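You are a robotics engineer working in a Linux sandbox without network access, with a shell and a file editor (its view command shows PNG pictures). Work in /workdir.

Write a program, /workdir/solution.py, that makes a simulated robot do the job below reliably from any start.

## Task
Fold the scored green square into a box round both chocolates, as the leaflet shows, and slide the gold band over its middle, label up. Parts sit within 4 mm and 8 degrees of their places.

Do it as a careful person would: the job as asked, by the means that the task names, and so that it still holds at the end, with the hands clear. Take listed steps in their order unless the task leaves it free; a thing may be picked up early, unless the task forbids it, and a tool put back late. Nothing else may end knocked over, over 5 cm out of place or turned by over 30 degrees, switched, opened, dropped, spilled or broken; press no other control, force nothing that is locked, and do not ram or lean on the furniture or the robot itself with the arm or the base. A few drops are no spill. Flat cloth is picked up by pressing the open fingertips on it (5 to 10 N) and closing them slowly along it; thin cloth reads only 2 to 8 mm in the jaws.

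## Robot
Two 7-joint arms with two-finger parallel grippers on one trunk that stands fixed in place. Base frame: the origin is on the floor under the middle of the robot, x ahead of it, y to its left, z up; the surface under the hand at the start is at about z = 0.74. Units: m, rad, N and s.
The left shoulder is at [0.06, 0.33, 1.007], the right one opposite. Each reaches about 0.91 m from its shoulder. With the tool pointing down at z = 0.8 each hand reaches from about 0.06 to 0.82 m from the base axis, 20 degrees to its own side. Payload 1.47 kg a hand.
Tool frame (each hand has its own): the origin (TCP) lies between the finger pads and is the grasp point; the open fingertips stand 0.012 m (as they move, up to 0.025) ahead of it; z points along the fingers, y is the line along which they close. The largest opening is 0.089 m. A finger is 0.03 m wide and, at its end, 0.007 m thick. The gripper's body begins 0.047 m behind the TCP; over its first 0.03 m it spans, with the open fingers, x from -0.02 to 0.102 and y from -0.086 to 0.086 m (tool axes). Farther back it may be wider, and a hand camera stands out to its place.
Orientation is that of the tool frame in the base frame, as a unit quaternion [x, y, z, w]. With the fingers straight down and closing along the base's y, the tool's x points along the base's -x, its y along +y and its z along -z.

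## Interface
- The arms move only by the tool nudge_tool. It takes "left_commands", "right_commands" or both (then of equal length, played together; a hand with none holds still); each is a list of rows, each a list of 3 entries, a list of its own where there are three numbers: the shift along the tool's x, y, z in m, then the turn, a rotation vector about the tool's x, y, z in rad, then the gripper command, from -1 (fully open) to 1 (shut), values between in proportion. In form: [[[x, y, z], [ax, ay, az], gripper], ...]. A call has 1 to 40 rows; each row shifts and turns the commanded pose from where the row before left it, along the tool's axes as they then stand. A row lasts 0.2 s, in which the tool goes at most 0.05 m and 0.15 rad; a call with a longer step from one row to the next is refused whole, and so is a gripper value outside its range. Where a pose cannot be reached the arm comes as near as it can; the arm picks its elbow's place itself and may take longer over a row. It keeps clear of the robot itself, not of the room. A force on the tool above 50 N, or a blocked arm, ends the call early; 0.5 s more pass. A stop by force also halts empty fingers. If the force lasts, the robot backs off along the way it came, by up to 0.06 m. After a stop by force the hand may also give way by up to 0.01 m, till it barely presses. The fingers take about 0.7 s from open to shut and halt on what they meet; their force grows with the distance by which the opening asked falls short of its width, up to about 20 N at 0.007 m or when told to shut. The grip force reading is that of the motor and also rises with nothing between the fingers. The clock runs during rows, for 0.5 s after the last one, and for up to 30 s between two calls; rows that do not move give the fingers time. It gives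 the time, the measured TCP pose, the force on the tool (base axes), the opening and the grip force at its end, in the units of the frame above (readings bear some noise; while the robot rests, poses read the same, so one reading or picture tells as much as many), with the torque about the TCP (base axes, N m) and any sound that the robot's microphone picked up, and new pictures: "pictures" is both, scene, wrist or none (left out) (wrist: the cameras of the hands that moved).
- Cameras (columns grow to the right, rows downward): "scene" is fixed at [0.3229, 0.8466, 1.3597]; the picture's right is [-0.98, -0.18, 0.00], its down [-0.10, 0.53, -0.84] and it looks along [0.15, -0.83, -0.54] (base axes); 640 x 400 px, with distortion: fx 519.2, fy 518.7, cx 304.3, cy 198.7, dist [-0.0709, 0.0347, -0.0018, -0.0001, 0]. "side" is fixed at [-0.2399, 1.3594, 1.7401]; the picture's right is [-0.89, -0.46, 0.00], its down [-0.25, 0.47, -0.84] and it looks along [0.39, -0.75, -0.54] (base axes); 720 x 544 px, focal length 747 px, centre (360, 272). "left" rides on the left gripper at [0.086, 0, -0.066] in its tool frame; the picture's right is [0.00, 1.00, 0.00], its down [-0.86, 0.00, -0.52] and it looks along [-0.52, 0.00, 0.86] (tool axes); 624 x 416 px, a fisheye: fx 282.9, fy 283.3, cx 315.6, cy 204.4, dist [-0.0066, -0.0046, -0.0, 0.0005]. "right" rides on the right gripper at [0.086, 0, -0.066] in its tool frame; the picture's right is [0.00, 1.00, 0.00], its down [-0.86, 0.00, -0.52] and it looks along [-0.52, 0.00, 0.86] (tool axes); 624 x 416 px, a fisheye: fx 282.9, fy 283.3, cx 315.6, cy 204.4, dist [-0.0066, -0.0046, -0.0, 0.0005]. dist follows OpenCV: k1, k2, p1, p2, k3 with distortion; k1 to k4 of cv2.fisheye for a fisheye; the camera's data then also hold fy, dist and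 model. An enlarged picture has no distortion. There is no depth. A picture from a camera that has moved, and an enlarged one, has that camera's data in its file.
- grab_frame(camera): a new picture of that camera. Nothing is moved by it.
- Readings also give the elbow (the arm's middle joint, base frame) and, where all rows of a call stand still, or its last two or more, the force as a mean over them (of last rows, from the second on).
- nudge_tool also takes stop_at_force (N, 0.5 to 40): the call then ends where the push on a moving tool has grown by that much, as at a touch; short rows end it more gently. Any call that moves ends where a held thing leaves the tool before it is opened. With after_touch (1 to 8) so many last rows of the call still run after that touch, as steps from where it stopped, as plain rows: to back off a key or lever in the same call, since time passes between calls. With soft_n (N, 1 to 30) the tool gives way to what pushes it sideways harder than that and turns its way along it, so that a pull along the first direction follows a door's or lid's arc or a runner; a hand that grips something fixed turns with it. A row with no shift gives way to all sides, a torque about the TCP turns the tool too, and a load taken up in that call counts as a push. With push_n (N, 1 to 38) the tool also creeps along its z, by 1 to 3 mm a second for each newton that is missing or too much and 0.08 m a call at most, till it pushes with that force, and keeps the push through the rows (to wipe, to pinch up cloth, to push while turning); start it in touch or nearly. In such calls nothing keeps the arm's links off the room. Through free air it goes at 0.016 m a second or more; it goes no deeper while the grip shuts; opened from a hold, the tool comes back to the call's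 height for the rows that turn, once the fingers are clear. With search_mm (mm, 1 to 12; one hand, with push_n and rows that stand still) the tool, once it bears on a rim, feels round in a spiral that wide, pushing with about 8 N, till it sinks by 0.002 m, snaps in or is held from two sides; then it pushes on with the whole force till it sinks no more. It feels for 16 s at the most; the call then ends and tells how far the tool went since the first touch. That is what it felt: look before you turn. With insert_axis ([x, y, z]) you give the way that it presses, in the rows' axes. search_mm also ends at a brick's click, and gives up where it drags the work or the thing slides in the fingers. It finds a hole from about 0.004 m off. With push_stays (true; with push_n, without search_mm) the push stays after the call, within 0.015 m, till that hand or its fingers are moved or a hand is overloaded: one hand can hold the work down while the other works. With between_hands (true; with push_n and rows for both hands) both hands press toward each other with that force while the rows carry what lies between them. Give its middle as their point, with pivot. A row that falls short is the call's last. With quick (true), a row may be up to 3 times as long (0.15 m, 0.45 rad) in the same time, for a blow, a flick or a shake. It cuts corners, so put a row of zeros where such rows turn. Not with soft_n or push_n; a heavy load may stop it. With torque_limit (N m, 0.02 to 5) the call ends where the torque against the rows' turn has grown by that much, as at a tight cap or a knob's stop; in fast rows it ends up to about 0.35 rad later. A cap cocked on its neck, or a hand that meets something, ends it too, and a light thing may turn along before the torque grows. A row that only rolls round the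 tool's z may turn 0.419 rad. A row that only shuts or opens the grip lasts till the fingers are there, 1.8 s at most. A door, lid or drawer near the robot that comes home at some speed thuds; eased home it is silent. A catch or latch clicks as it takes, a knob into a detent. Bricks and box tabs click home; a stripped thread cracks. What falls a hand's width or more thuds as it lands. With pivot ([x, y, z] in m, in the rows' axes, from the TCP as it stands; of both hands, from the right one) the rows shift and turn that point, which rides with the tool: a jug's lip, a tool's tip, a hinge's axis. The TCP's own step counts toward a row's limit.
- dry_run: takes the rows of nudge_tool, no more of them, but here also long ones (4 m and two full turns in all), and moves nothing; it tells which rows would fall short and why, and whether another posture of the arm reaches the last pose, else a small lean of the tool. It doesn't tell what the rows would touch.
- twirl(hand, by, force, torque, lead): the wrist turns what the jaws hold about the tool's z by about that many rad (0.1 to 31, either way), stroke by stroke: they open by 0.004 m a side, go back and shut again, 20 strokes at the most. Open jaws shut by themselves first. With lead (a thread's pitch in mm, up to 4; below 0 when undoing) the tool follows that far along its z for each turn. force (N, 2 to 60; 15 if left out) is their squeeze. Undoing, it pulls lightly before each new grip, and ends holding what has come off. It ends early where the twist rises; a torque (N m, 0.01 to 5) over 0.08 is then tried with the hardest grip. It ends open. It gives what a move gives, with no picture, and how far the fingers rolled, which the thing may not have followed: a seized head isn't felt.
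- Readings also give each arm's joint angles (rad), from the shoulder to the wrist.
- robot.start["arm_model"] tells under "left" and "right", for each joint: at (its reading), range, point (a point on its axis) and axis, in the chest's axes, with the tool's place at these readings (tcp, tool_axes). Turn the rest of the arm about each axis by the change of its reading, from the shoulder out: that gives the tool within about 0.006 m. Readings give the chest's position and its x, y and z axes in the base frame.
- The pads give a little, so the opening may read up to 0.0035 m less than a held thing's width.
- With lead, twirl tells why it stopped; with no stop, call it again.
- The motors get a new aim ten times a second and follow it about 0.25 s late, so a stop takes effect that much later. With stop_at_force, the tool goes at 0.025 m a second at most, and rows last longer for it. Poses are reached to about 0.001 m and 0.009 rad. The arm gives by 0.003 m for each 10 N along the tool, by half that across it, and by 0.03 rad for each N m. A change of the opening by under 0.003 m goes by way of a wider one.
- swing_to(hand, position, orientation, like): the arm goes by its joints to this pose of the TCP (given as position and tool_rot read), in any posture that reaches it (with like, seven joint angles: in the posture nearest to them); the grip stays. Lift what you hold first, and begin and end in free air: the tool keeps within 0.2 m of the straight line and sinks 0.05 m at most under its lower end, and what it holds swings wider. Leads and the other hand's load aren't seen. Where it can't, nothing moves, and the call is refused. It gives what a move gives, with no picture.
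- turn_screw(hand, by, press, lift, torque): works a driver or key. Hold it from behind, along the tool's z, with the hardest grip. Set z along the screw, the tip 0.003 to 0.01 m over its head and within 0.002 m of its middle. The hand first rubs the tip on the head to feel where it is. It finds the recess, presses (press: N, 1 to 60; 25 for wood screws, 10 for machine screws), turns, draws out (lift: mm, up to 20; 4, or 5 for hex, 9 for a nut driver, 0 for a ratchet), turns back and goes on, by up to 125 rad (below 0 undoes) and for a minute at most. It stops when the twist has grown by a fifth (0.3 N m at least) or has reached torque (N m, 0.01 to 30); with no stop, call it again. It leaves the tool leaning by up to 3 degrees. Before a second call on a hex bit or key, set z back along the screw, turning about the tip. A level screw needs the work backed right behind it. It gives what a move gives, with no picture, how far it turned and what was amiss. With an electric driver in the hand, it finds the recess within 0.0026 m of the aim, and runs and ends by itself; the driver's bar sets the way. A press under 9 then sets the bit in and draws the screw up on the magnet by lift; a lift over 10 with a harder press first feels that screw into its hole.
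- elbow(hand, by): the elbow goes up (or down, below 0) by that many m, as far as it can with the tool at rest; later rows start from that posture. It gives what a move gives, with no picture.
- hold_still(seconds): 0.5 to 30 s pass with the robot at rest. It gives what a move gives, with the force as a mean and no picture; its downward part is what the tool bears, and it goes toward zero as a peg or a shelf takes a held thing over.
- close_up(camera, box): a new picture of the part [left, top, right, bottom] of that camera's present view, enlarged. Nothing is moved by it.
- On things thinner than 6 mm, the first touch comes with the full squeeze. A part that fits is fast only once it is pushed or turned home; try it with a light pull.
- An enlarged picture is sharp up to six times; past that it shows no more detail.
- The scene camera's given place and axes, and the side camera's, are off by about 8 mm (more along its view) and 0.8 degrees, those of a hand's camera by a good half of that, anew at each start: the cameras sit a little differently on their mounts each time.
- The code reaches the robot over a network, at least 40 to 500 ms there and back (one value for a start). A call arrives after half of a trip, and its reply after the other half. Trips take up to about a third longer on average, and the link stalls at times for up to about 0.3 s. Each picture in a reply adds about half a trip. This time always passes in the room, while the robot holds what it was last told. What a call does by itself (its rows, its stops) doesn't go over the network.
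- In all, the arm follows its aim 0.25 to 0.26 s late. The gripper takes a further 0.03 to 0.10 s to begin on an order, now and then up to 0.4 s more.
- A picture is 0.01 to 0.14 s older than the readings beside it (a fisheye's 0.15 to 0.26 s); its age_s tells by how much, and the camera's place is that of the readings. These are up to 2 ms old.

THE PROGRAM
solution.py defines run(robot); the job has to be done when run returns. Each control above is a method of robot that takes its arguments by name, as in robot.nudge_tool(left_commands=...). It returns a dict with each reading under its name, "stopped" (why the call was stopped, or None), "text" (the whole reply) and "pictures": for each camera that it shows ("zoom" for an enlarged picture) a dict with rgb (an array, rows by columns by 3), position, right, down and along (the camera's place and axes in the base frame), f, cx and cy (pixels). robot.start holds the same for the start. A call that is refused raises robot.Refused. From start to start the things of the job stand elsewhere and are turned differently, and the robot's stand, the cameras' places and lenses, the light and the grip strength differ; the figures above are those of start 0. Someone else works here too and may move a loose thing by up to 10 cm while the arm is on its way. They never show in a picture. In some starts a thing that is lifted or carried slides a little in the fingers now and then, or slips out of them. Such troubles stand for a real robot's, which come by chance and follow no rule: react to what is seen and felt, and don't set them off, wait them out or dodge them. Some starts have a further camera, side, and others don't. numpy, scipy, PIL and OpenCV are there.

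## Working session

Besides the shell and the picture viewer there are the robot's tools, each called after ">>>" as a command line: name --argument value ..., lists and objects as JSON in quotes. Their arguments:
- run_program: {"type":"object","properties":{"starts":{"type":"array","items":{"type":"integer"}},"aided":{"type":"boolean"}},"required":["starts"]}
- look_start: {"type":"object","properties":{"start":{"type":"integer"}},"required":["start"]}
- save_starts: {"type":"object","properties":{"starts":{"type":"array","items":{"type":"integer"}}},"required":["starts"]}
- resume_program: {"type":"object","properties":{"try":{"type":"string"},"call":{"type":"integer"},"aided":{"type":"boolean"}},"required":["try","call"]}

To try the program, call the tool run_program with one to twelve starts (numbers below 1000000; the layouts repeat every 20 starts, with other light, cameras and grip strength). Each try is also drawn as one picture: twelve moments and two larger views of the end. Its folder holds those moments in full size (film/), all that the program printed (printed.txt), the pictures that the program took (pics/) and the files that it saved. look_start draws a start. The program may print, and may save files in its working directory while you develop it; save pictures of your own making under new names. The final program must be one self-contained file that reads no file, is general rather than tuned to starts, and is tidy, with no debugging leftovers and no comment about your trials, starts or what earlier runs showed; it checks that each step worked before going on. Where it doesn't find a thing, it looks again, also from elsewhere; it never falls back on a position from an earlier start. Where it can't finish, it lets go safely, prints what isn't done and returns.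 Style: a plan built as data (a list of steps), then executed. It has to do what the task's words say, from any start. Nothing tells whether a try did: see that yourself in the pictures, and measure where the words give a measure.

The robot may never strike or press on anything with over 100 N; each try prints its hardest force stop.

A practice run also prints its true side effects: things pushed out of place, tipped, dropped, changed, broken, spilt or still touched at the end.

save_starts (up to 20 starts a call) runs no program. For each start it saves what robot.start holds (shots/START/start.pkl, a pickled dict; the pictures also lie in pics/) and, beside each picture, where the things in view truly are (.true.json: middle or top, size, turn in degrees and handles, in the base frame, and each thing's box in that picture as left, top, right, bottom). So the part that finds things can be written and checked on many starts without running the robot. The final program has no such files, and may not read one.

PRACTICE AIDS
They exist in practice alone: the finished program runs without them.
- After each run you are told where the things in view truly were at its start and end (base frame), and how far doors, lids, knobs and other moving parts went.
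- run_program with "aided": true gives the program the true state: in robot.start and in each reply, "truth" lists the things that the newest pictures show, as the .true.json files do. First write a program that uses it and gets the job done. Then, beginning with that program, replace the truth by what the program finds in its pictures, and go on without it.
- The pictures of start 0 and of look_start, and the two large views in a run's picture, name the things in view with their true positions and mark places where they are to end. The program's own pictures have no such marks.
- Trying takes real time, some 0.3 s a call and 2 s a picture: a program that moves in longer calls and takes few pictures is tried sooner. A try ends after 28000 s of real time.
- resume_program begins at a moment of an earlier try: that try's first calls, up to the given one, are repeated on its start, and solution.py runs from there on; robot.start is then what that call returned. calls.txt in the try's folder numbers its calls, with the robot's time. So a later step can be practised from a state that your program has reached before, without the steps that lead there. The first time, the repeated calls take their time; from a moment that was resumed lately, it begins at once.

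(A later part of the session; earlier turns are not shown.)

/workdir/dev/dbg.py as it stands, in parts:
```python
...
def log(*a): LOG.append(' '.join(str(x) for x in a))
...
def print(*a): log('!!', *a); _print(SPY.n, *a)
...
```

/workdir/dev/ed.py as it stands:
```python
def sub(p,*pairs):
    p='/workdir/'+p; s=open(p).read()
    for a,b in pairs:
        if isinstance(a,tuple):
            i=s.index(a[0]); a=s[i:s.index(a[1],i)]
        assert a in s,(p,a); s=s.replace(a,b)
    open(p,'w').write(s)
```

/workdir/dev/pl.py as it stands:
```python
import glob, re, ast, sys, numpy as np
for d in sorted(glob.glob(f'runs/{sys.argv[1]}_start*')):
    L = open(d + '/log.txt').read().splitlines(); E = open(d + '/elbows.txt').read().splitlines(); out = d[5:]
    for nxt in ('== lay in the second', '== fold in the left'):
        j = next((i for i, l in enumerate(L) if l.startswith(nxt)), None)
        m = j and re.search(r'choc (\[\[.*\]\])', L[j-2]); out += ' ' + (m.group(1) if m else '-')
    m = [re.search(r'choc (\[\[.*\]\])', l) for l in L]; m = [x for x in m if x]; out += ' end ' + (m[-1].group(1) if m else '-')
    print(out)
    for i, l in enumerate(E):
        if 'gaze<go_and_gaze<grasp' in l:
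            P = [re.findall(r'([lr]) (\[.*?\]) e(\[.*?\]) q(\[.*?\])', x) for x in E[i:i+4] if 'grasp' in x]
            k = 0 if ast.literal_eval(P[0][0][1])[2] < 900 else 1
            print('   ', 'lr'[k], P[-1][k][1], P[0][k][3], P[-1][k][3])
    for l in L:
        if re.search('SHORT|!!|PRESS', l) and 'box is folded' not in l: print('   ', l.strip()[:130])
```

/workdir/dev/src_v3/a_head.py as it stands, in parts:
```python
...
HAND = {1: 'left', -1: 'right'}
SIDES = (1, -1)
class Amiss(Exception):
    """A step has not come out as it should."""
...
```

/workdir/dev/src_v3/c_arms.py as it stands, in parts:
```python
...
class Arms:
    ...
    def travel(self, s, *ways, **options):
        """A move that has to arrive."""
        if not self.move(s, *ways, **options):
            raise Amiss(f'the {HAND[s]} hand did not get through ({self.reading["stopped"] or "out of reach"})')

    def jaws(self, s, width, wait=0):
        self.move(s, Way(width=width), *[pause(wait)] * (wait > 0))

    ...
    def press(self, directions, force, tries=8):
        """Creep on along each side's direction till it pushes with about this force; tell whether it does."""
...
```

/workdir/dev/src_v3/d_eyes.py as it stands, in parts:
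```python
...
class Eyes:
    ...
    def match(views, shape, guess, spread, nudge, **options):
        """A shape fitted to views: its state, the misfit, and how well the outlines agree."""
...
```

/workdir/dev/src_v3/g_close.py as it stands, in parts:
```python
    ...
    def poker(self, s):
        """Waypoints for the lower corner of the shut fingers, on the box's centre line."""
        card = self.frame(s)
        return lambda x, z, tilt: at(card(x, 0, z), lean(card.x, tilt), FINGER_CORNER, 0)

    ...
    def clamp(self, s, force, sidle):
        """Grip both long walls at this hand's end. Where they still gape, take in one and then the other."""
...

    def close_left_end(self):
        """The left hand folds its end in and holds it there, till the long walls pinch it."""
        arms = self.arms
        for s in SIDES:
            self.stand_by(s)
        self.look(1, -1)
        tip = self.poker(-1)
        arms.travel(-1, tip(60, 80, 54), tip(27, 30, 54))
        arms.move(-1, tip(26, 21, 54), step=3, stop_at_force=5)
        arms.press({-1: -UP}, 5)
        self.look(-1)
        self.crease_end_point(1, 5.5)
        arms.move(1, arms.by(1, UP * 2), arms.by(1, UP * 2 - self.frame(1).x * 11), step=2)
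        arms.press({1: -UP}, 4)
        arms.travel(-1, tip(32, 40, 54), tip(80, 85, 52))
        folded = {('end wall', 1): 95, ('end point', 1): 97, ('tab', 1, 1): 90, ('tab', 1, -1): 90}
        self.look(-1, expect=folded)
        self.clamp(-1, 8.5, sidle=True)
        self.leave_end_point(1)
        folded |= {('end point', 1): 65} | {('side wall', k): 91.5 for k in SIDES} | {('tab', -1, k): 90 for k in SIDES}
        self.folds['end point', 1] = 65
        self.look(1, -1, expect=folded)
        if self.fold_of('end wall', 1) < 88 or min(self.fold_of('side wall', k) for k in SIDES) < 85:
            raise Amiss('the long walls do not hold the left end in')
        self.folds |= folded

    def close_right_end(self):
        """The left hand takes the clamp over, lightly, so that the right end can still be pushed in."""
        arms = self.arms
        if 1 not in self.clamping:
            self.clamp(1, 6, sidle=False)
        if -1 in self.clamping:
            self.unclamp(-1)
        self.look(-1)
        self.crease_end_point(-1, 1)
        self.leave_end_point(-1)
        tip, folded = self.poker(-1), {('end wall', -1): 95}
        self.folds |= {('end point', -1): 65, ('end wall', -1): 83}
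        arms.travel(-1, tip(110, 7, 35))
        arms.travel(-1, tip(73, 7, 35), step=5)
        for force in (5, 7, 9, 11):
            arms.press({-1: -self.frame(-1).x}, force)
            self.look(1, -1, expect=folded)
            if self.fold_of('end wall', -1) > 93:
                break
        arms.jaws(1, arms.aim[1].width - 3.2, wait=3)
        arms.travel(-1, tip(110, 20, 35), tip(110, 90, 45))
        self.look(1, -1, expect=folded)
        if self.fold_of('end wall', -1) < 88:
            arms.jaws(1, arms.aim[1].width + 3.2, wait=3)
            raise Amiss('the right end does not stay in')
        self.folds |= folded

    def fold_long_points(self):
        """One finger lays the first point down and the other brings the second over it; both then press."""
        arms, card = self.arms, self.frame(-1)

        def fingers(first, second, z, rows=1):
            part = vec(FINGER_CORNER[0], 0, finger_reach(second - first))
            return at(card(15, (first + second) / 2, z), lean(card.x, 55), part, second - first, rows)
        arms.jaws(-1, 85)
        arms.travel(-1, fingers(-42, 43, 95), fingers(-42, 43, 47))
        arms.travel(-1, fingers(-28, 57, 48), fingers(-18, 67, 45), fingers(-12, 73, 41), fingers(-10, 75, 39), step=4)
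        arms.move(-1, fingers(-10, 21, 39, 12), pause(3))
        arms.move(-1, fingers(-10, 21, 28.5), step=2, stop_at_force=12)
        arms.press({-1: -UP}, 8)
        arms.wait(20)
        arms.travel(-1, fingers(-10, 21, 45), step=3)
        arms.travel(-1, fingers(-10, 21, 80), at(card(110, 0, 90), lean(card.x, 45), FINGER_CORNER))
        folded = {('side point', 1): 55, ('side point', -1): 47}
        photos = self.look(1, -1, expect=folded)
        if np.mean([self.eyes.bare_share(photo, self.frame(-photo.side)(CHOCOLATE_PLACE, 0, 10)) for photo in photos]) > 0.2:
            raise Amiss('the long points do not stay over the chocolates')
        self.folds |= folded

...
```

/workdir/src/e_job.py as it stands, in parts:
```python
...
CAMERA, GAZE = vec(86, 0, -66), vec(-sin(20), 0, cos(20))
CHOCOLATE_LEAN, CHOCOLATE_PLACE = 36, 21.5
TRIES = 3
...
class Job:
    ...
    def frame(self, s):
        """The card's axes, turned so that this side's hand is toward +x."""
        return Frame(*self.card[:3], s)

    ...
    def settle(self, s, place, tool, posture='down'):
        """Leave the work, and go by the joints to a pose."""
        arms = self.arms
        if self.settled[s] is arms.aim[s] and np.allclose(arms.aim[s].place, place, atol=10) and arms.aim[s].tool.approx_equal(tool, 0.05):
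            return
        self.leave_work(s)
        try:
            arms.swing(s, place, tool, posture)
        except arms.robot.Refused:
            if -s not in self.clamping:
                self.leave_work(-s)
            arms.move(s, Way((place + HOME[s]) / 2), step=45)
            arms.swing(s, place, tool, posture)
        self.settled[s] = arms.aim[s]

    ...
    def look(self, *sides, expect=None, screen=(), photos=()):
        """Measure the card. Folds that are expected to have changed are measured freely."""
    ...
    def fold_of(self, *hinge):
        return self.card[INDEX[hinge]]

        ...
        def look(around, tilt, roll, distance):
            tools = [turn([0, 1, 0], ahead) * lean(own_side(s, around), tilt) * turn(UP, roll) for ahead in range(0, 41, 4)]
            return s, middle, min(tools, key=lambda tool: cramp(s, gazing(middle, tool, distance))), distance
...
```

```bash
cd /workdir; python3 dev/pl.py 044; sed -n '/fold in the left short/,/square the ends/p' runs/044_start42/log.txt | grep -v '^    band \[' | sed 's/array(//g; s/  */ /g' | cut -c1-150
```

```text
044_start26 [[-21, 0]] [[-21, 0], [20, 0]] end [[-23, 1], [19, 0]]
    r [579,-124,773] [0.4,0.0,0.1,2.5,1.5,0.1,-1.6] [0.5,0.5,-0.0,2.1,2.0,0.1,-2.1]
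    r [337,-111,871] [0.1,-0.4,0.4,2.8,1.3,0.7,-1.9] [0.1,-0.4,0.4,2.8,1.3,0.7,-1.9]
    r [353,-30,777] [0.1,-0.4,0.4,2.8,1.2,0.7,-1.9] [0.2,0.2,0.5,2.6,1.8,0.3,-2.4]
    l [487,50,774] [0.4,-0.0,-0.1,2.5,1.1,0.6,-1.9] [0.5,0.4,-0.0,2.3,1.5,0.4,-2.2]
    !! lay in the second chocolate: the chocolate is no longer where it was seen
    PRESS short close_right_end<attempt<attempt<run<run<<module> 5 [array([ 1.5, -4.3,  1. ])]
    !! centre the band: the band does not stay on the middle of the box
044_start33 [[-20, 0]] [[-21, 0], [22, 1]] end [[-22, 1], [22, 0]]
    r [317,-50,779] [0.1,-0.4,0.2,2.8,1.0,0.9,-2.1] [0.3,0.1,0.4,2.7,1.5,0.5,-2.4]
    l [282,156,773] [0.3,-0.2,-0.4,2.7,0.5,1.1,-2.4] [0.5,-0.0,-0.2,2.8,0.9,0.8,-2.6]
    PRESS short close_right_end<attempt<attempt<run<run<<module> 5 [array([ 0.1, -2.7,  0.5])]
044_start34 [[-21, 1]] [[21, 0], [-21, 0]] end [[20, 1], [-22, 3]]
    l [407,210,774] [0.1,-0.1,-0.3,2.6,0.7,1.0,-2.3] [0.2,0.1,-0.1,2.6,1.1,0.7,-2.5]
    l [474,216,775] [-0.3,0.1,0.1,2.3,0.7,1.0,-2.3] [-0.2,0.3,0.2,2.4,1.0,0.7,-2.4]
    r [449,-52,781] [0.1,-0.1,0.2,2.6,1.1,0.7,-2.0] [0.2,0.3,0.3,2.4,1.4,0.4,-2.2]
    l [413,51,779] [0.3,0.0,-0.1,2.4,0.8,1.0,-2.2] [0.4,0.3,0.0,2.4,1.1,0.7,-2.3]
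    PRESS short close_right_end<attempt<attempt<run<run<<module> 5 [array([ 0.2, -3.7, -0.1])]
044_start38 [[-20, 0]] [[21, 1], [-20, 0]] end [[19, 1], [-22, 1]]
    r [491,-119,777] [-0.1,-0.0,0.1,2.4,0.9,0.8,-2.0] [0.1,0.3,0.3,2.3,1.2,0.5,-2.2]
    l [327,36,773] [0.5,-0.0,-0.2,2.5,0.7,1.0,-2.3] [0.6,0.2,-0.0,2.5,1.1,0.7,-2.4]
044_start42 [[-20, 1]] [[21, -1], [-21, 0]] end [[19, 1], [-21, 0]]
    r [554,-155,775] [0.1,0.0,-0.1,2.4,1.0,0.7,-1.9] [0.2,0.4,0.0,2.2,1.3,0.5,-2.1]
    r [388,-152,778] [-0.1,-0.4,0.0,2.8,0.9,0.9,-2.1] [0.1,0.1,0.2,2.7,1.5,0.5,-2.4]
    l [488,51,773] [0.5,-0.0,-0.2,2.5,1.1,0.6,-1.9] [0.5,0.4,-0.0,2.3,1.5,0.4,-2.2]
    PRESS short close_right_end<attempt<attempt<run<run<<module> 5 [array([ 2.1, -4.3,  0.3])]
    !! centre the band: the band does not stay on the middle of the box
    PRESS short square_the_ends<finish<attempt<attempt<run<run<< 3 [array([ 0.6, -0.3,  0.8]), array([-0.3, -0.1,  2.6])]
    !! square the ends and check the box: the walls do not stand square
    PRESS short square_the_ends<finish<attempt<attempt<run<run<< 3 [array([ 0.5, -0.4, -0.2]), array([ 1.1, -1. ,  2.4])]
    !! square the ends and check the box: the walls do not stand square
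    PRESS short square_the_ends<finish<attempt<attempt<run<run<< 3 [array([0.3, 0.4, 0.7]), array([ 0.5, -0.6,  2.4])]
    !! square the ends and check the box: the walls do not stand square
    PRESS short square_the_ends<finish<attempt<attempt<run<run<< 3 [array([-0.5,  0.8,  0.3]), array([ 1. , -0.3,  2.7])]
    !! square the ends and check the box: the walls do not stand square
    !! Not done: square the ends and check the box; take the right hand away; take the left hand away
044_start59 [[-21, 1]] [[19, 0], [-22, 2]] end [[19, 0], [-22, 2]]
    r [527,-191,773] [0.3,0.1,-0.4,2.3,0.9,0.9,-2.1] [0.2,0.4,-0.1,2.2,1.2,0.7,-2.3]
    r [361,-139,775] [-0.0,-0.5,0.1,2.9,0.9,0.9,-2.1] [0.2,0.0,0.2,2.7,1.6,0.5,-2.4]
    l [486,51,776] [0.5,-0.0,-0.2,2.5,1.1,0.6,-1.9] [0.5,0.4,-0.0,2.3,1.5,0.4,-2.2]
    PRESS short close_right_end<attempt<attempt<run<run<<module> 5 [array([ 1. , -4.4,  0.5])]
== fold in the left short point (call 327, 649 s)
 336 close_left_end<attempt 77 75 78 76 | 37 39 | 19 18 | 71 67 | 5 11 @[422.8 305.4 103.5] F[[0,0,0],[0,0,0]]
 true 80 74 82 75 | 39 40 | 18 18 | 72 65 | 3 14 d[ 0.8 0.4 -0.5] choc [[21, -1], [-21, 1]]
 344 close_left_end<attempt 79 78 79 78 | 37 38 | 17 16 | 71 68 | 4 9 @[423.1 304.4 103.6] F[[0,0,0],[-1,-1,5]]
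 true 80 74 82 75 | 39 40 | 18 18 | 72 65 | 3 14 d[ 1.1 -0.6 -0.4] choc [[22, -1], [-20, 1]]
 362 close_left_end<attempt 82 88 78 79 | 87 41 | 97 17 | 69 65 | 2 8 @[425.1 304.8 103. ] F[[-2,-1,4],[0,0,0]]
 true 86 84 81 75 | 89 40 | 104 18 | 70 60 | 3 14 d[ 1.1 -1.2 0. ] choc [[23, 0], [-20, 2]]
 squeeze -1 True ask 61.6 w 64.8 f 8.7
 373 close_left_end<attempt 90 90 86 87 | 90 39 | 65 17 | 90 91 | 6 13 @[425.2 307.6 104.1] F[[0,0,-1],[0,0,0]]
 true 112 106 91 90 | 89 39 | 64 18 | 92 91 | 4 16 d[ 0.2 -0.4 0.1] choc [[22, -1], [-21, 1]]
== fold in the right short point (call 373, 735 s)
 squeeze 1 True ask 62.4 w 64.6 f 6.4
 382 close_right_end<attemp 90 90 87 88 | 91 38 | 65 16 | 91 91 | 3 6 @[425.6 308.2 104.5] F[[0,0,0],[0,0,-1]]
 true 110 99 91 90 | 89 39 | 64 18 | 92 91 | 4 16 d[-0.4 1.2 0.5] choc [[20, -1], [-23, 1]]
 PRESS short close_right_end<attempt<attempt<run<run<<module> 5 [[ 2.1, -4.3, 0.3])]
 410 close_right_end<attemp 90 90 90 90 | 89 96 | 65 65 | 92 90 | 3 12 @[425.2 309.6 103.7] F[[-2,4,0],[1,-6,1]]
 true 96 90 96 90 | 88 96 | 64 64 | 91 91 | 4 16 d[-0.8 -0.4 -0.3] choc [[22, -2], [-21, 0]]
 416 close_right_end<attemp 90 90 90 90 | 88 95 | 65 65 | 91 92 | 5 13 @[426.5 307.8 103.7] F[[0,0,0],[0,1,0]]
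 true 109 105 116 111 | 88 96 | 64 64 | 92 92 | 5 16 d[ 0.5 0.8 -0.3] choc [[21, 0], [-22, 2]]
== fold over the long points (call 416, 819 s)
 435 fold_long_points<attem 90 90 90 90 | 89 93 | 65 65 | 92 92 | 55 47 @[426.1 308.5 104.1] F[[0,1,1],[-1,0,1]]
 true 102 102 116 115 | 87 94 | 64 64 | 92 92 | 56 47 d[0.1 1.5 0.1] choc [[20, -1], [-23, 2]]
 bare 0.04
 bare 0.10
== slide the band on (call 435, 875 s)
 squeeze -1 True ask 67.2 w 71.5 f 13.5
 squeeze -1 True ask 66.1 w 71.3 f 16.7
 470 present_band<slide_ban 90 90 90 90 | 91 91 | 65 65 | 92 92 | 55 47 @[426. 308. 103.9] F[[0,0,1],[-1,0,0]]
 true 100 100 116 115 | 86 92 | 64 64 | 92 92 | 54 46 d[-0. 1. -0.1] choc [[20, -1], [-22, 1]]
 slide [135. -2.6 -3.1] -0.1 [-0.2 0.1 2.7] left [414.2 355. 772.4] [0.3 0. 0.7]
 shifted [[414.4, 354.9, 776.2])]
 slide [121.8 -2.1 -6.7] 2.3 [ 0.2 -2.3 5.4] left [414.4 355.3 776.1] [ 0.1 0.4 -1.2]
 shifted [[414.4, 354.4, 775.3])]
 slide ce [115. -2.4 -4. ] 0.7 [-0.4 -0.8 -0.7] left [414.5 354.6 775.6] [0.1 0.4 1.4]
 slide ce [113.4 -2. -4.9] 3.2 [ 0.9 -3.1 -0.3] left [414.1 355.7 775.3] [-1.4 3.3 -2.3]
 slide ce [111.9 -1.3 -5.5] 6.1 [ 0.1 -6.3 1.7] left [414.6 358.8 775.4] [-1.2 6.7 -2. ]
 slide ce [110.7 -0.4 -5.6] 8.9 [ 1.5 -8.8 1.8] left [414.6 360.4 775.4] [-1. 9.2 -2.2]
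 slide ce [101.3 1.2 -5.4] 7.0 [ 2.4 -6.6 1.9] left [414. 358.2 775.3] [-1.7 6.1 -1.6]
 slide ce [86.2 0.8 -6.2] 0.3 [ 2. 0.2 -1.1] left [414. 353.5 775.9] [-1.8 -1.1 1.7]
 slide ce [82.2 0.6 -6.5] 2.0 [ 1.5 -1.7 0.4] left [414.2 354.3 775.9] [-1.6 0. 1. ]
 slide ce [75.9 0.6 -6.5] -0.6 [1.2 0.9 2.5] left [414.2 354.3 775.9] [-1.4 0.3 1.4]
 slide ce [70.4 0.9 -6.5] 1.9 [ 1.6 -1.6 3.1] left [414.4 354.3 775.9] [-1.7 0.6 0.7]
 slide _band [70.5 0.8 -6.5] 2.0 [ 0.8 -1.9 6.9] left [414.4 354.4 775.9] [-1.2 1.4 0.4]
 shifted [[414.3, 355.4, 773.2])]
== centre the band (call 500, 1004 s)
 504 band_on_box<centre_ban 91 90 93 90 | 71 73 | 83 83 | 99 101 | 85 85 @[429.7 308.7 106.9] F[[-1,1,4],[1,-1,6]]
 true 144 147 117 120 | 79 62 | 64 64 | 105 106 | 76 67 d[ 2.7 -3.3 -0.1] choc [[23, 1], [-18, 0]]
 band on box [ 3.5 -3. 17.4]
 shifted [[432.7, 291.2, 769. ])]
 509 band_on_box<centre_ban 91 90 95 93 | 74 75 | 83 83 | 99 101 | 85 85 @[429.4 310. 106.6] F[[-1,0,4],[1,-2,8]]
 true 144 148 116 119 | 79 60 | 64 64 | 105 107 | 76 66 d[ 1.4 -2. -0.4] choc [[21, 0], [-19, 0]]
 band on box [ 0.8 -1. 16.9]
 shifted [[432.9, 292.5, 769.2])]
 514 band_on_box<centre_ban 90 90 92 91 | 75 76 | 83 83 | 98 96 | 85 85 @[430.3 311.2 106.4] F[[0,0,4],[-1,-3,8]]
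 true 144 148 115 119 | 79 58 | 64 64 | 105 107 | 76 66 d[ 2.3 -1.8 -0.6] choc [[20, 2], [-19, 0]]
 band on box [ 0.2 -1.4 16.8]
 shifted [[433.7, 294.5, 769.4])]
 520 band_on_box<centre_ban 90 90 97 97 | 77 76 | 83 83 | 101 100 | 85 85 @[429.2 311.7 106.1] F[[0,1,4],[-2,-2,8]]
 true 144 149 114 118 | 79 57 | 64 64 | 105 107 | 76 66 d[ 1.2 -1.3 -0.9] choc [[19, 1], [-20, -1]]
 band on box [-0.3 1.1 17. ]
 slide se_band [63.8 1.6 -4.2] 1.8 [-1.8 -2.4 8.7] left [415.1 356. 773.2] [-0.1 -0.1 3.4]
 slide se_band [63.9 1.7 -4.2] -1.7 [-1.8 1.2 6.4] left [415.1 355.9 773.2] [-0.3 0.4 3. ]
 slide se_band [63.9 1.7 -4.2] -1.1 [-1.2 0.8 6.5] left [415.1 355.8 773.2] [0.3 0.2 3.5]
 529 band_on_box<centre_ban 91 90 95 95 | 66 68 | 83 83 | 100 100 | 85 85 @[430.7 307. 106.3] F[[0,-1,4],[0,1,0]]
 true 144 148 114 118 | 79 56 | 64 64 | 105 107 | 76 66 d[ 2.7 -5. -0.7] choc [[24, 1], [-16, -1]]
 band on box [-5.8 1.1 17. ]
!! centre the band: the band does not stay on the middle of the box
 533 band_on_box<centre_ban 92 90 95 95 | 65 68 | 83 83 | 100 100 | 85 85 @[430.8 306.7 106.4] F[[0,0,5],[0,-1,0]]
 true 144 148 113 117 | 79 56 | 64 64 | 105 107 | 76 66 d[ 2.8 -5.3 -0.6] choc [[25, 1], [-16, -1]]
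 band on box [-6.2 1.1 16.9]
 squeeze -1 True ask 66.1 w 71.5 f 16.4
 shifted [[436.1, 286.4, 766.2])]
 541 band_on_box<centre_ban 91 90 97 96 | 69 70 | 83 83 | 101 100 | 85 85 @[429.6 308.2 106.4] F[[0,0,4],[0,-1,0]]
 true 143 150 113 118 | 79 54 | 64 64 | 105 108 | 76 64 d[ 1.6 -3.8 -0.6] choc [[23, 0], [-17, -2]]
 band on box [ 0.6 1.2 18.2]
 shifted [[434.2, 286.5, 766.6])]
 547 band_on_box<centre_ban 90 90 92 90 | 69 71 | 83 83 | 97 98 | 85 85 @[431.4 308.9 106.6] F[[0,0,3],[1,0,0]]
 true 144 151 113 118 | 79 54 | 64 64 | 105 108 | 76 64 d[ 3.4 -3.1 -0.4] choc [[23, 2], [-17, 0]]
 band on box [ 0.2 -2.3 18.3]
 shifted [[436.2, 287.9, 767.3])]
 552 band_on_box<centre_ban 91 90 95 95 | 69 71 | 83 83 | 100 100 | 85 85 @[430.3 308.6 106.1] F[[0,0,3],[0,0,0]]
 true 145 153 112 118 | 80 54 | 64 64 | 105 108 | 76 64 d[ 1.3 -3.4 -0.9] choc [[23, 1], [-17, -1]]
 band on box [-0.2 0.8 19.1]
 slide se_band [71.1 1.7 -5.4] 0.9 [-0.8 -1.2 0.1] left [415. 355.8 772.8] [0.4 0.1 3.4]
 559 band_on_box<centre_ban 93 90 96 96 | 64 65 | 83 83 | 100 100 | 85 85 @[430.7 306.5 106.4] F[[0,0,4],[0,0,0]]
 true 138 145 112 118 | 77 53 | 64 64 | 105 109 | 76 64 d[ 2.7 -4.5 -0.6] choc [[24, 1], [-15, -1]]
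 band on box [-2.4 0.9 17.2]
== let go of the box (call 559, 1107 s)
== square the ends and check the box (call 562, 1120 s)
```

```bash
cd /workdir; cat > dev/lw.py <<'EOF'
import glob, re, sys
for d in sorted(sum((glob.glob(f'runs/{r}_start*') for r in sys.argv[1:]), [])):
    L = open(d + '/log.txt').read().splitlines(); out = d[5:]; T = {}
    for i, l in enumerate(L[:-1]):
        m = re.match(r'\s+\d+ (close_left|close_right|fold_long|present_b|band_on_box<cen)', l)
        if m and 'true' in L[i+1]: T.setdefault(m.group(1), []).append(([x.split() for x in l.split('@')[0].split('|')], [x.split() for x in L[i+1].split(' d[')[0].split('|')]))
    try:
        a = T['close_left']
        out += f" long {'/'.join(a[0][1][3])} pt {'/'.join(a[0][1][4])} | L " + ' '.join(f'{t[1][0]}({m[1][0]})' for m, t in a[2:])
        for k in ('close_right', 'fold_long', 'present_b', 'band_on_box<cen'): m, t = T[k][-1 if k[0] != 'b' else 0]; out += f" | {'/'.join(t[1])}({'/'.join(m[1])})"
    except KeyError: pass
    print(out)
EOF
python3 dev/lw.py 037 038 039 040 042 044
```

```text
037_start26 long 74/73 pt 0/-2 | L 96(93) 96(96) | 94/96(93/96) | 94/96(95/96)
037_start27 long 70/71 pt 1/7 | L 96(95) 96(96) | 96/96(95/97) | 96/96(96/97)
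037_start30 long 68/74 pt 13/-1 | L 96(92) 96(97) | 95/96(95/96) | 94/96(95/96)
037_start31 long 73/71 pt 5/5 | L 95(93) 96(97) | 95/96(95/96) | 95/96(97/96)
037_start33 long 73/69 pt 2/12 | L 96(95) 96(97) | 96/96(95/96) | 96/96(97/96)
037_start40 long 74/73 pt -1/-1 | L 96(95) 96(97) | 95/96(94/97) | 95/96(96/96)
037_start42 long 75/71 pt -2/3 | L 96(95) 96(96) | 94/96(93/96) | 94/96(95/96)
037_start45 long 74/72 pt -1/6 | L 95(93) 96(98) | 94/96(95/97) | 94/96(96/97)
038_start24 long 69/73 pt 13/-2 | L 96(93) 96(98) | 94/96(94/96) | 94/96(97/97) | 94/96(96/97) | 94/96(96/96)
038_start28 long 73/74 pt 4/-1 | L 96(95) 96(97) | 94/96(94/95) | 94/96(96/96) | 94/96(95/96) | 94/96(93/92)
038_start32 long 74/74 pt -2/-1 | L 95(94) 96(97) | 95/96(94/96) | 95/96(96/97) | 94/95(94/96) | 94/95(94/94)
038_start33 long 74/68 pt -1/14 | L 94(93) 93(95) | 93/96(93/96) | 92/96(95/96) | 92/96(93/95) | 92/95(94/94)
038_start35 long 69/70 pt 14/3 | L 92(91) 92(93) | 92/96(91/97) | 92/96(93/95) | 92/96(94/96) | 92/96(93/94)
038_start36 long 72/71 pt -1/6 | L 96(92) 96(96) | 94/96(93/95) | 94/96(95/97) | 94/96(95/97) | 94/96(94/96)
038_start37 long 69/73 pt 10/2 | L 96(92) 96(96) | 94/96(93/96) | 95/96(95/96) | 95/96(95/96) | 95/96(93/94)
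038_start38 long 74/74 pt -2/-2 | L 96(95) 96(97) | 95/96(96/96) | 95/96(97/98) | 95/96(96/97) | 95/96(97/96)
039_start29 long 74/75 pt -2/-1 | L 95(94) 96(97) | 93/96(92/96) | 93/96(96/95) | 92/96(94/97) | 93/96(94/95)
039_start34 long 75/72 pt -1/2 | L 96(94) 96(97) | 94/96(94/96) | 94/96(96/96) | 94/96(95/97) | 94/96(95/94)
039_start39 long 73/72 pt -1/-1 | L 96(94) 96(96) | 94/96(93/96) | 94/96(96/96) | 94/96(94/96) | 94/96(93/94)
039_start41 long 76/66 pt -1/14 | L 95(91) 95(97) | 94/96(94/97) | 94/96(96/97) | 94/96(96/98) | 95/96(96/96)
040_start34 long 75/70 pt -2/5 | L 96(94) 96(97) | 94/96(94/95) | 94/96(96/97) | 94/96(95/96) | 94/96(95/94)
040_start41 long 73/72 pt -1/-2 | L 96(92) 96(97) | 95/96(95/96) | 95/96(96/97) | 95/96(96/97) | 95/96(96/95)
042_start51 long 72/67 pt -2/14 | L 96(96) 96(97) | 95/96(94/97) | 95/96(96/96) | 95/96(96/97) | 96/96(95/96)
042_start59 long 75/74 pt -2/0 | L 96(95) 96(97) | 95/96(94/97) | 95/96(96/96) | 95/96(94/97) | 95/96(95/94)
044_start26 long 74/72 pt -0/-1 | L 96(95) 96(97) | 95/96(95/96) | 95/96(97/95) | 95/96(95/97) | 95/96(95/95)
044_start33 long 74/71 pt -1/10 | L 94(95) 94(95) | 94/96(94/96) | 94/96(96/96) | 94/96(94/97) | 94/96(94/93)
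044_start34 long 73/72 pt -1/1 | L 96(93) 96(98) | 94/96(94/97) | 94/96(96/96) | 94/96(95/97) | 94/96(95/94)
044_start38 long 69/70 pt 13/2 | L 94(93) 94(95) | 93/96(93/95) | 93/96(95/97) | 94/96(95/96) | 93/96(93/94)
044_start42 long 72/65 pt 3/14 | L 89(87) 89(90) | 88/96(88/95) | 87/94(89/93) | 86/92(91/91) | 79/62(71/73)
044_start59 long 74/74 pt -1/-1 | L 96(95) 96(97) | 95/96(94/97) | 95/96(96/96) | 95/96(95/97) | 96/96(95/94)
```

```bash
cd /workdir; python3 - <<'EOF'
import sys; sys.path.insert(0, 'dev')
from ed import sub
sub('src/e_job.py', ("CHOCOLATE_LEAN, CHOCOLATE_PLACE = 36, 21.5", "CHOCOLATE_LEAN, CHOCOLATE_PLACE = 36, 22"))
sub('src/g_close.py',
("""    def close_left_end(self):
""", """    def push_end_in(self, s, tighten):
        \"\"\"Push an end wall, harder each time, till it leans in between the clamped long walls; then tighten the clamp.\"\"\"
        arms, tip, folded = self.arms, self.poker(s), {('end wall', s): 95}
        arms.travel(s, tip(110, 7, 35))
        arms.travel(s, tip(73, 7, 35), step=5)
        for force in (5, 7, 9, 11):
            arms.press({s: -self.frame(s).x}, force)
            self.look(1, -1, expect=folded)
            if self.fold_of('end wall', s) > 93.5:
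                break
        arms.jaws(-s, arms.aim[-s].width - tighten, wait=3)
        arms.travel(s, tip(110, 20, 35), tip(110, 90, 45))
        self.look(1, -1, expect=folded)
        if self.fold_of('end wall', s) < 91.5:
            arms.jaws(-s, arms.aim[-s].width + tighten, wait=3)
            raise Amiss(f'the {HAND[s]} end does not stay in')
        self.folds |= folded

    def close_left_end(self):
"""),
("""        if self.fold_of('end wall', 1) < 88 or min(self.fold_of('side wall', k) for k in SIDES) < 85:
            raise Amiss('the long walls do not hold the left end in')
        self.folds |= folded
""", """        if self.fold_of('end wall', 1) < 80 or min(self.fold_of('side wall', k) for k in SIDES) < 85:
            raise Amiss('the long walls do not hold the left end in')
        self.folds |= folded
        if self.fold_of('end wall', 1) < 94:
            self.push_end_in(1, tighten=0)
"""),
(("""        tip, folded = self.poker(-1), {('end wall', -1): 95}
""", """    def fold_long_points(self):"""), """        self.folds |= {('end point', -1): 65, ('end wall', -1): 83}
        self.push_end_in(-1, tighten=3.2)

"""),
("""        arms = self.arms
        if 1 not in self.clamping:
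""", """        if 1 not in self.clamping:
"""))
EOF
sed -n '/def close_left_end/,/def fold_long_points/p' src/g_close.py; cat dev/ed.py; sed -n '/== centre the band/,/let go of the box/p' runs/044_start26/log.txt | grep -v 'band_on_box<' | sed 's/array(//g; s/  */ /g' | cut -c1-120
```

```text
    def close_left_end(self):
        """The left hand folds its end in and holds it there, till the long walls pinch it."""
        arms = self.arms
        for s in SIDES:
            self.stand_by(s)
        self.look(1, -1)
        tip = self.poker(-1)
        arms.travel(-1, tip(60, 80, 54), tip(27, 30, 54))
        arms.move(-1, tip(26, 21, 54), step=3, stop_at_force=5)
        arms.press({-1: -UP}, 5)
        self.look(-1)
        self.crease_end_point(1, 5.5)
        arms.move(1, arms.by(1, UP * 2), arms.by(1, UP * 2 - self.frame(1).x * 11), step=2)
        arms.press({1: -UP}, 4)
        arms.travel(-1, tip(32, 40, 54), tip(80, 85, 52))
        folded = {('end wall', 1): 95, ('end point', 1): 97, ('tab', 1, 1): 90, ('tab', 1, -1): 90}
        self.look(-1, expect=folded)
        self.clamp(-1, 8.5, sidle=True)
        self.leave_end_point(1)
        folded |= {('end point', 1): 65} | {('side wall', k): 91.5 for k in SIDES} | {('tab', -1, k): 90 for k in SIDES}
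        self.folds['end point', 1] = 65
        self.look(1, -1, expect=folded)
        if self.fold_of('end wall', 1) < 80 or min(self.fold_of('side wall', k) for k in SIDES) < 85:
            raise Amiss('the long walls do not hold the left end in')
        self.folds |= folded
        if self.fold_of('end wall', 1) < 94:
            self.push_end_in(1, tighten=0)

    def close_right_end(self):
        """The left hand takes the clamp over, lightly, so that the right end can still be pushed in."""
        if 1 not in self.clamping:
            self.clamp(1, 6, sidle=False)
        if -1 in self.clamping:
            self.unclamp(-1)
        self.look(-1)
        self.crease_end_point(-1, 1)
        self.leave_end_point(-1)
        self.folds |= {('end point', -1): 65, ('end wall', -1): 83}
        self.push_end_in(-1, tighten=3.2)

    def fold_long_points(self):
def sub(p,*pairs):
    p='/workdir/'+p; s=open(p).read()
    for a,b in pairs:
        if isinstance(a,tuple):
            i=s.index(a[0]); a=s[i:s.index(a[1],i)]
        assert a in s,(p,a); s=s.replace(a,b)
    open(p,'w').write(s)
== centre the band (call 541, 1142 s)
 band [420.4 303.2 757.3 102.3 -0.2 0.2] 0.92 err [-0.6 -0.8 -1.7] -0.7 tilt 2
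 true 113 112 112 112 | 95 96 | 83 82 | 92 92 | 87 83 d[-0.2 0.4 -0.1] choc [[-23, 0], [19, -1]]
 band [420.4 303.1 757.2 102.3 -0.2 0.3] 0.92 err [-0.6 -0.9 -1.8] -0.7 tilt 2
 band on box [ 4.3 -0.4 17.2]
 shifted [[425.2, 292.3, 768.1])]
 band [421.2 308. 757.4 102.4 -0.1 0.4] 0.93 err [ 0.2 -1. -0.6] -0.6 tilt 2
 true 112 112 112 112 | 95 96 | 83 83 | 92 92 | 88 84 d[-0.3 -0.1 -0.3] choc [[-24, 0], [20, 0]]
 band [421.3 308. 757.3 102.5 0. 0.3] 0.93 err [ 0.3 -1. -0.7] -0.5 tilt 2
 band on box [ 0.3 1.5 17.3]
 shifted [[423.4, 292.8, 768.2])]
 band [419.5 308.1 757.1 102.1 0.1 0.1] 0.91 err [ 0.5 -0.9 -0.9] -0.9 tilt 2
 true 112 112 112 112 | 95 96 | 83 83 | 92 92 | 88 84 d[-0.6 0.2 -0.4] choc [[-23, 1], [19, 0]]
 band [419.4 308.2 757.1 102.2 -0. 0.3] 0.92 err [ 0.4 -0.8 -0.9] -0.8 tilt 2
 band on box [-1. 0.2 17.1]
 slide se_band [62.6 -0.3 -5.4] 1.2 [ 2.2 -0.7 3.1] left [408.2 354. 773.4] [-1.2 0.1 2.5]
 band [417.9 309.7 757.1 101.7 -0.2 0.2] 0.90 err [-0.1 0.7 -0.9] -0.3 tilt 2
 true 112 112 112 112 | 95 96 | 82 82 | 92 92 | 87 82 d[ 0.1 0.9 -0.2] choc [[-23, 1], [19, 1]]
 band [417.9 309.9 757.1 101.9 -0.4 0. ] 0.90 err [-0.1 0.9 -0.9] -0.1 tilt 2
 band on box [-2.4 -1.6 17.1]
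!! centre the band: the band does not stay on the middle of the box
 band [417.9 309.9 757.1 102. -0.4 0. ] 0.91 err [-0.1 0.9 -0.9] -0.0 tilt 2
 true 112 112 112 112 | 95 96 | 82 82 | 92 92 | 87 82 d[ 0. 0.8 -0.4] choc [[-23, 1], [19, 1]]
 band [417.9 309.8 757.2 102. -0.4 0.1] 0.91 err [-0.1 0.8 -0.8] -0.0 tilt 2
 band on box [-2.5 -1.6 17.2]
 squeeze -1 True ask 66.1 w 71.8 f 20.1
 shifted [[424. , 286.9, 765.8])]
 band [419. 307.3 756.9 102. 0.2 0.3] 0.93 err [ 0. 0.3 -1.1] -0.0 tilt 2
 true 112 112 112 112 | 95 96 | 83 82 | 92 92 | 87 83 d[-0.5 0.3 -0.1] choc [[-23, 0], [19, 0]]
 band [419.1 307.2 757. 102.1 0.7 0.2] 0.93 err [ 0.1 0.2 -1. ] 0.1 tilt 2
 band on box [ 0. -0.5 17. ]
 slide se_band [68.4 -1.1 -7.1] -0.6 [ 0.1 0.6 -0.3] left [408.6 353.7 772.9] [-0.3 0. 0.1]
 band [419. 307.5 757.3 101.8 0.8 0.4] 0.91 err [ 0. 0.5 -1.7] -0.2 tilt 2
 true 112 112 112 112 | 95 96 | 82 82 | 92 92 | 87 82 d[-0.6 0.9 -0.1] choc [[-24, 0], [19, 0]]
 band [419. 307.5 757.2 101.7 0.7 0.4] 0.91 err [ 0. 0.5 -1.8] -0.3 tilt 2
 band on box [ 0.2 -0.5 17.2]
== let go of the box (call 585, 1209 s)
```

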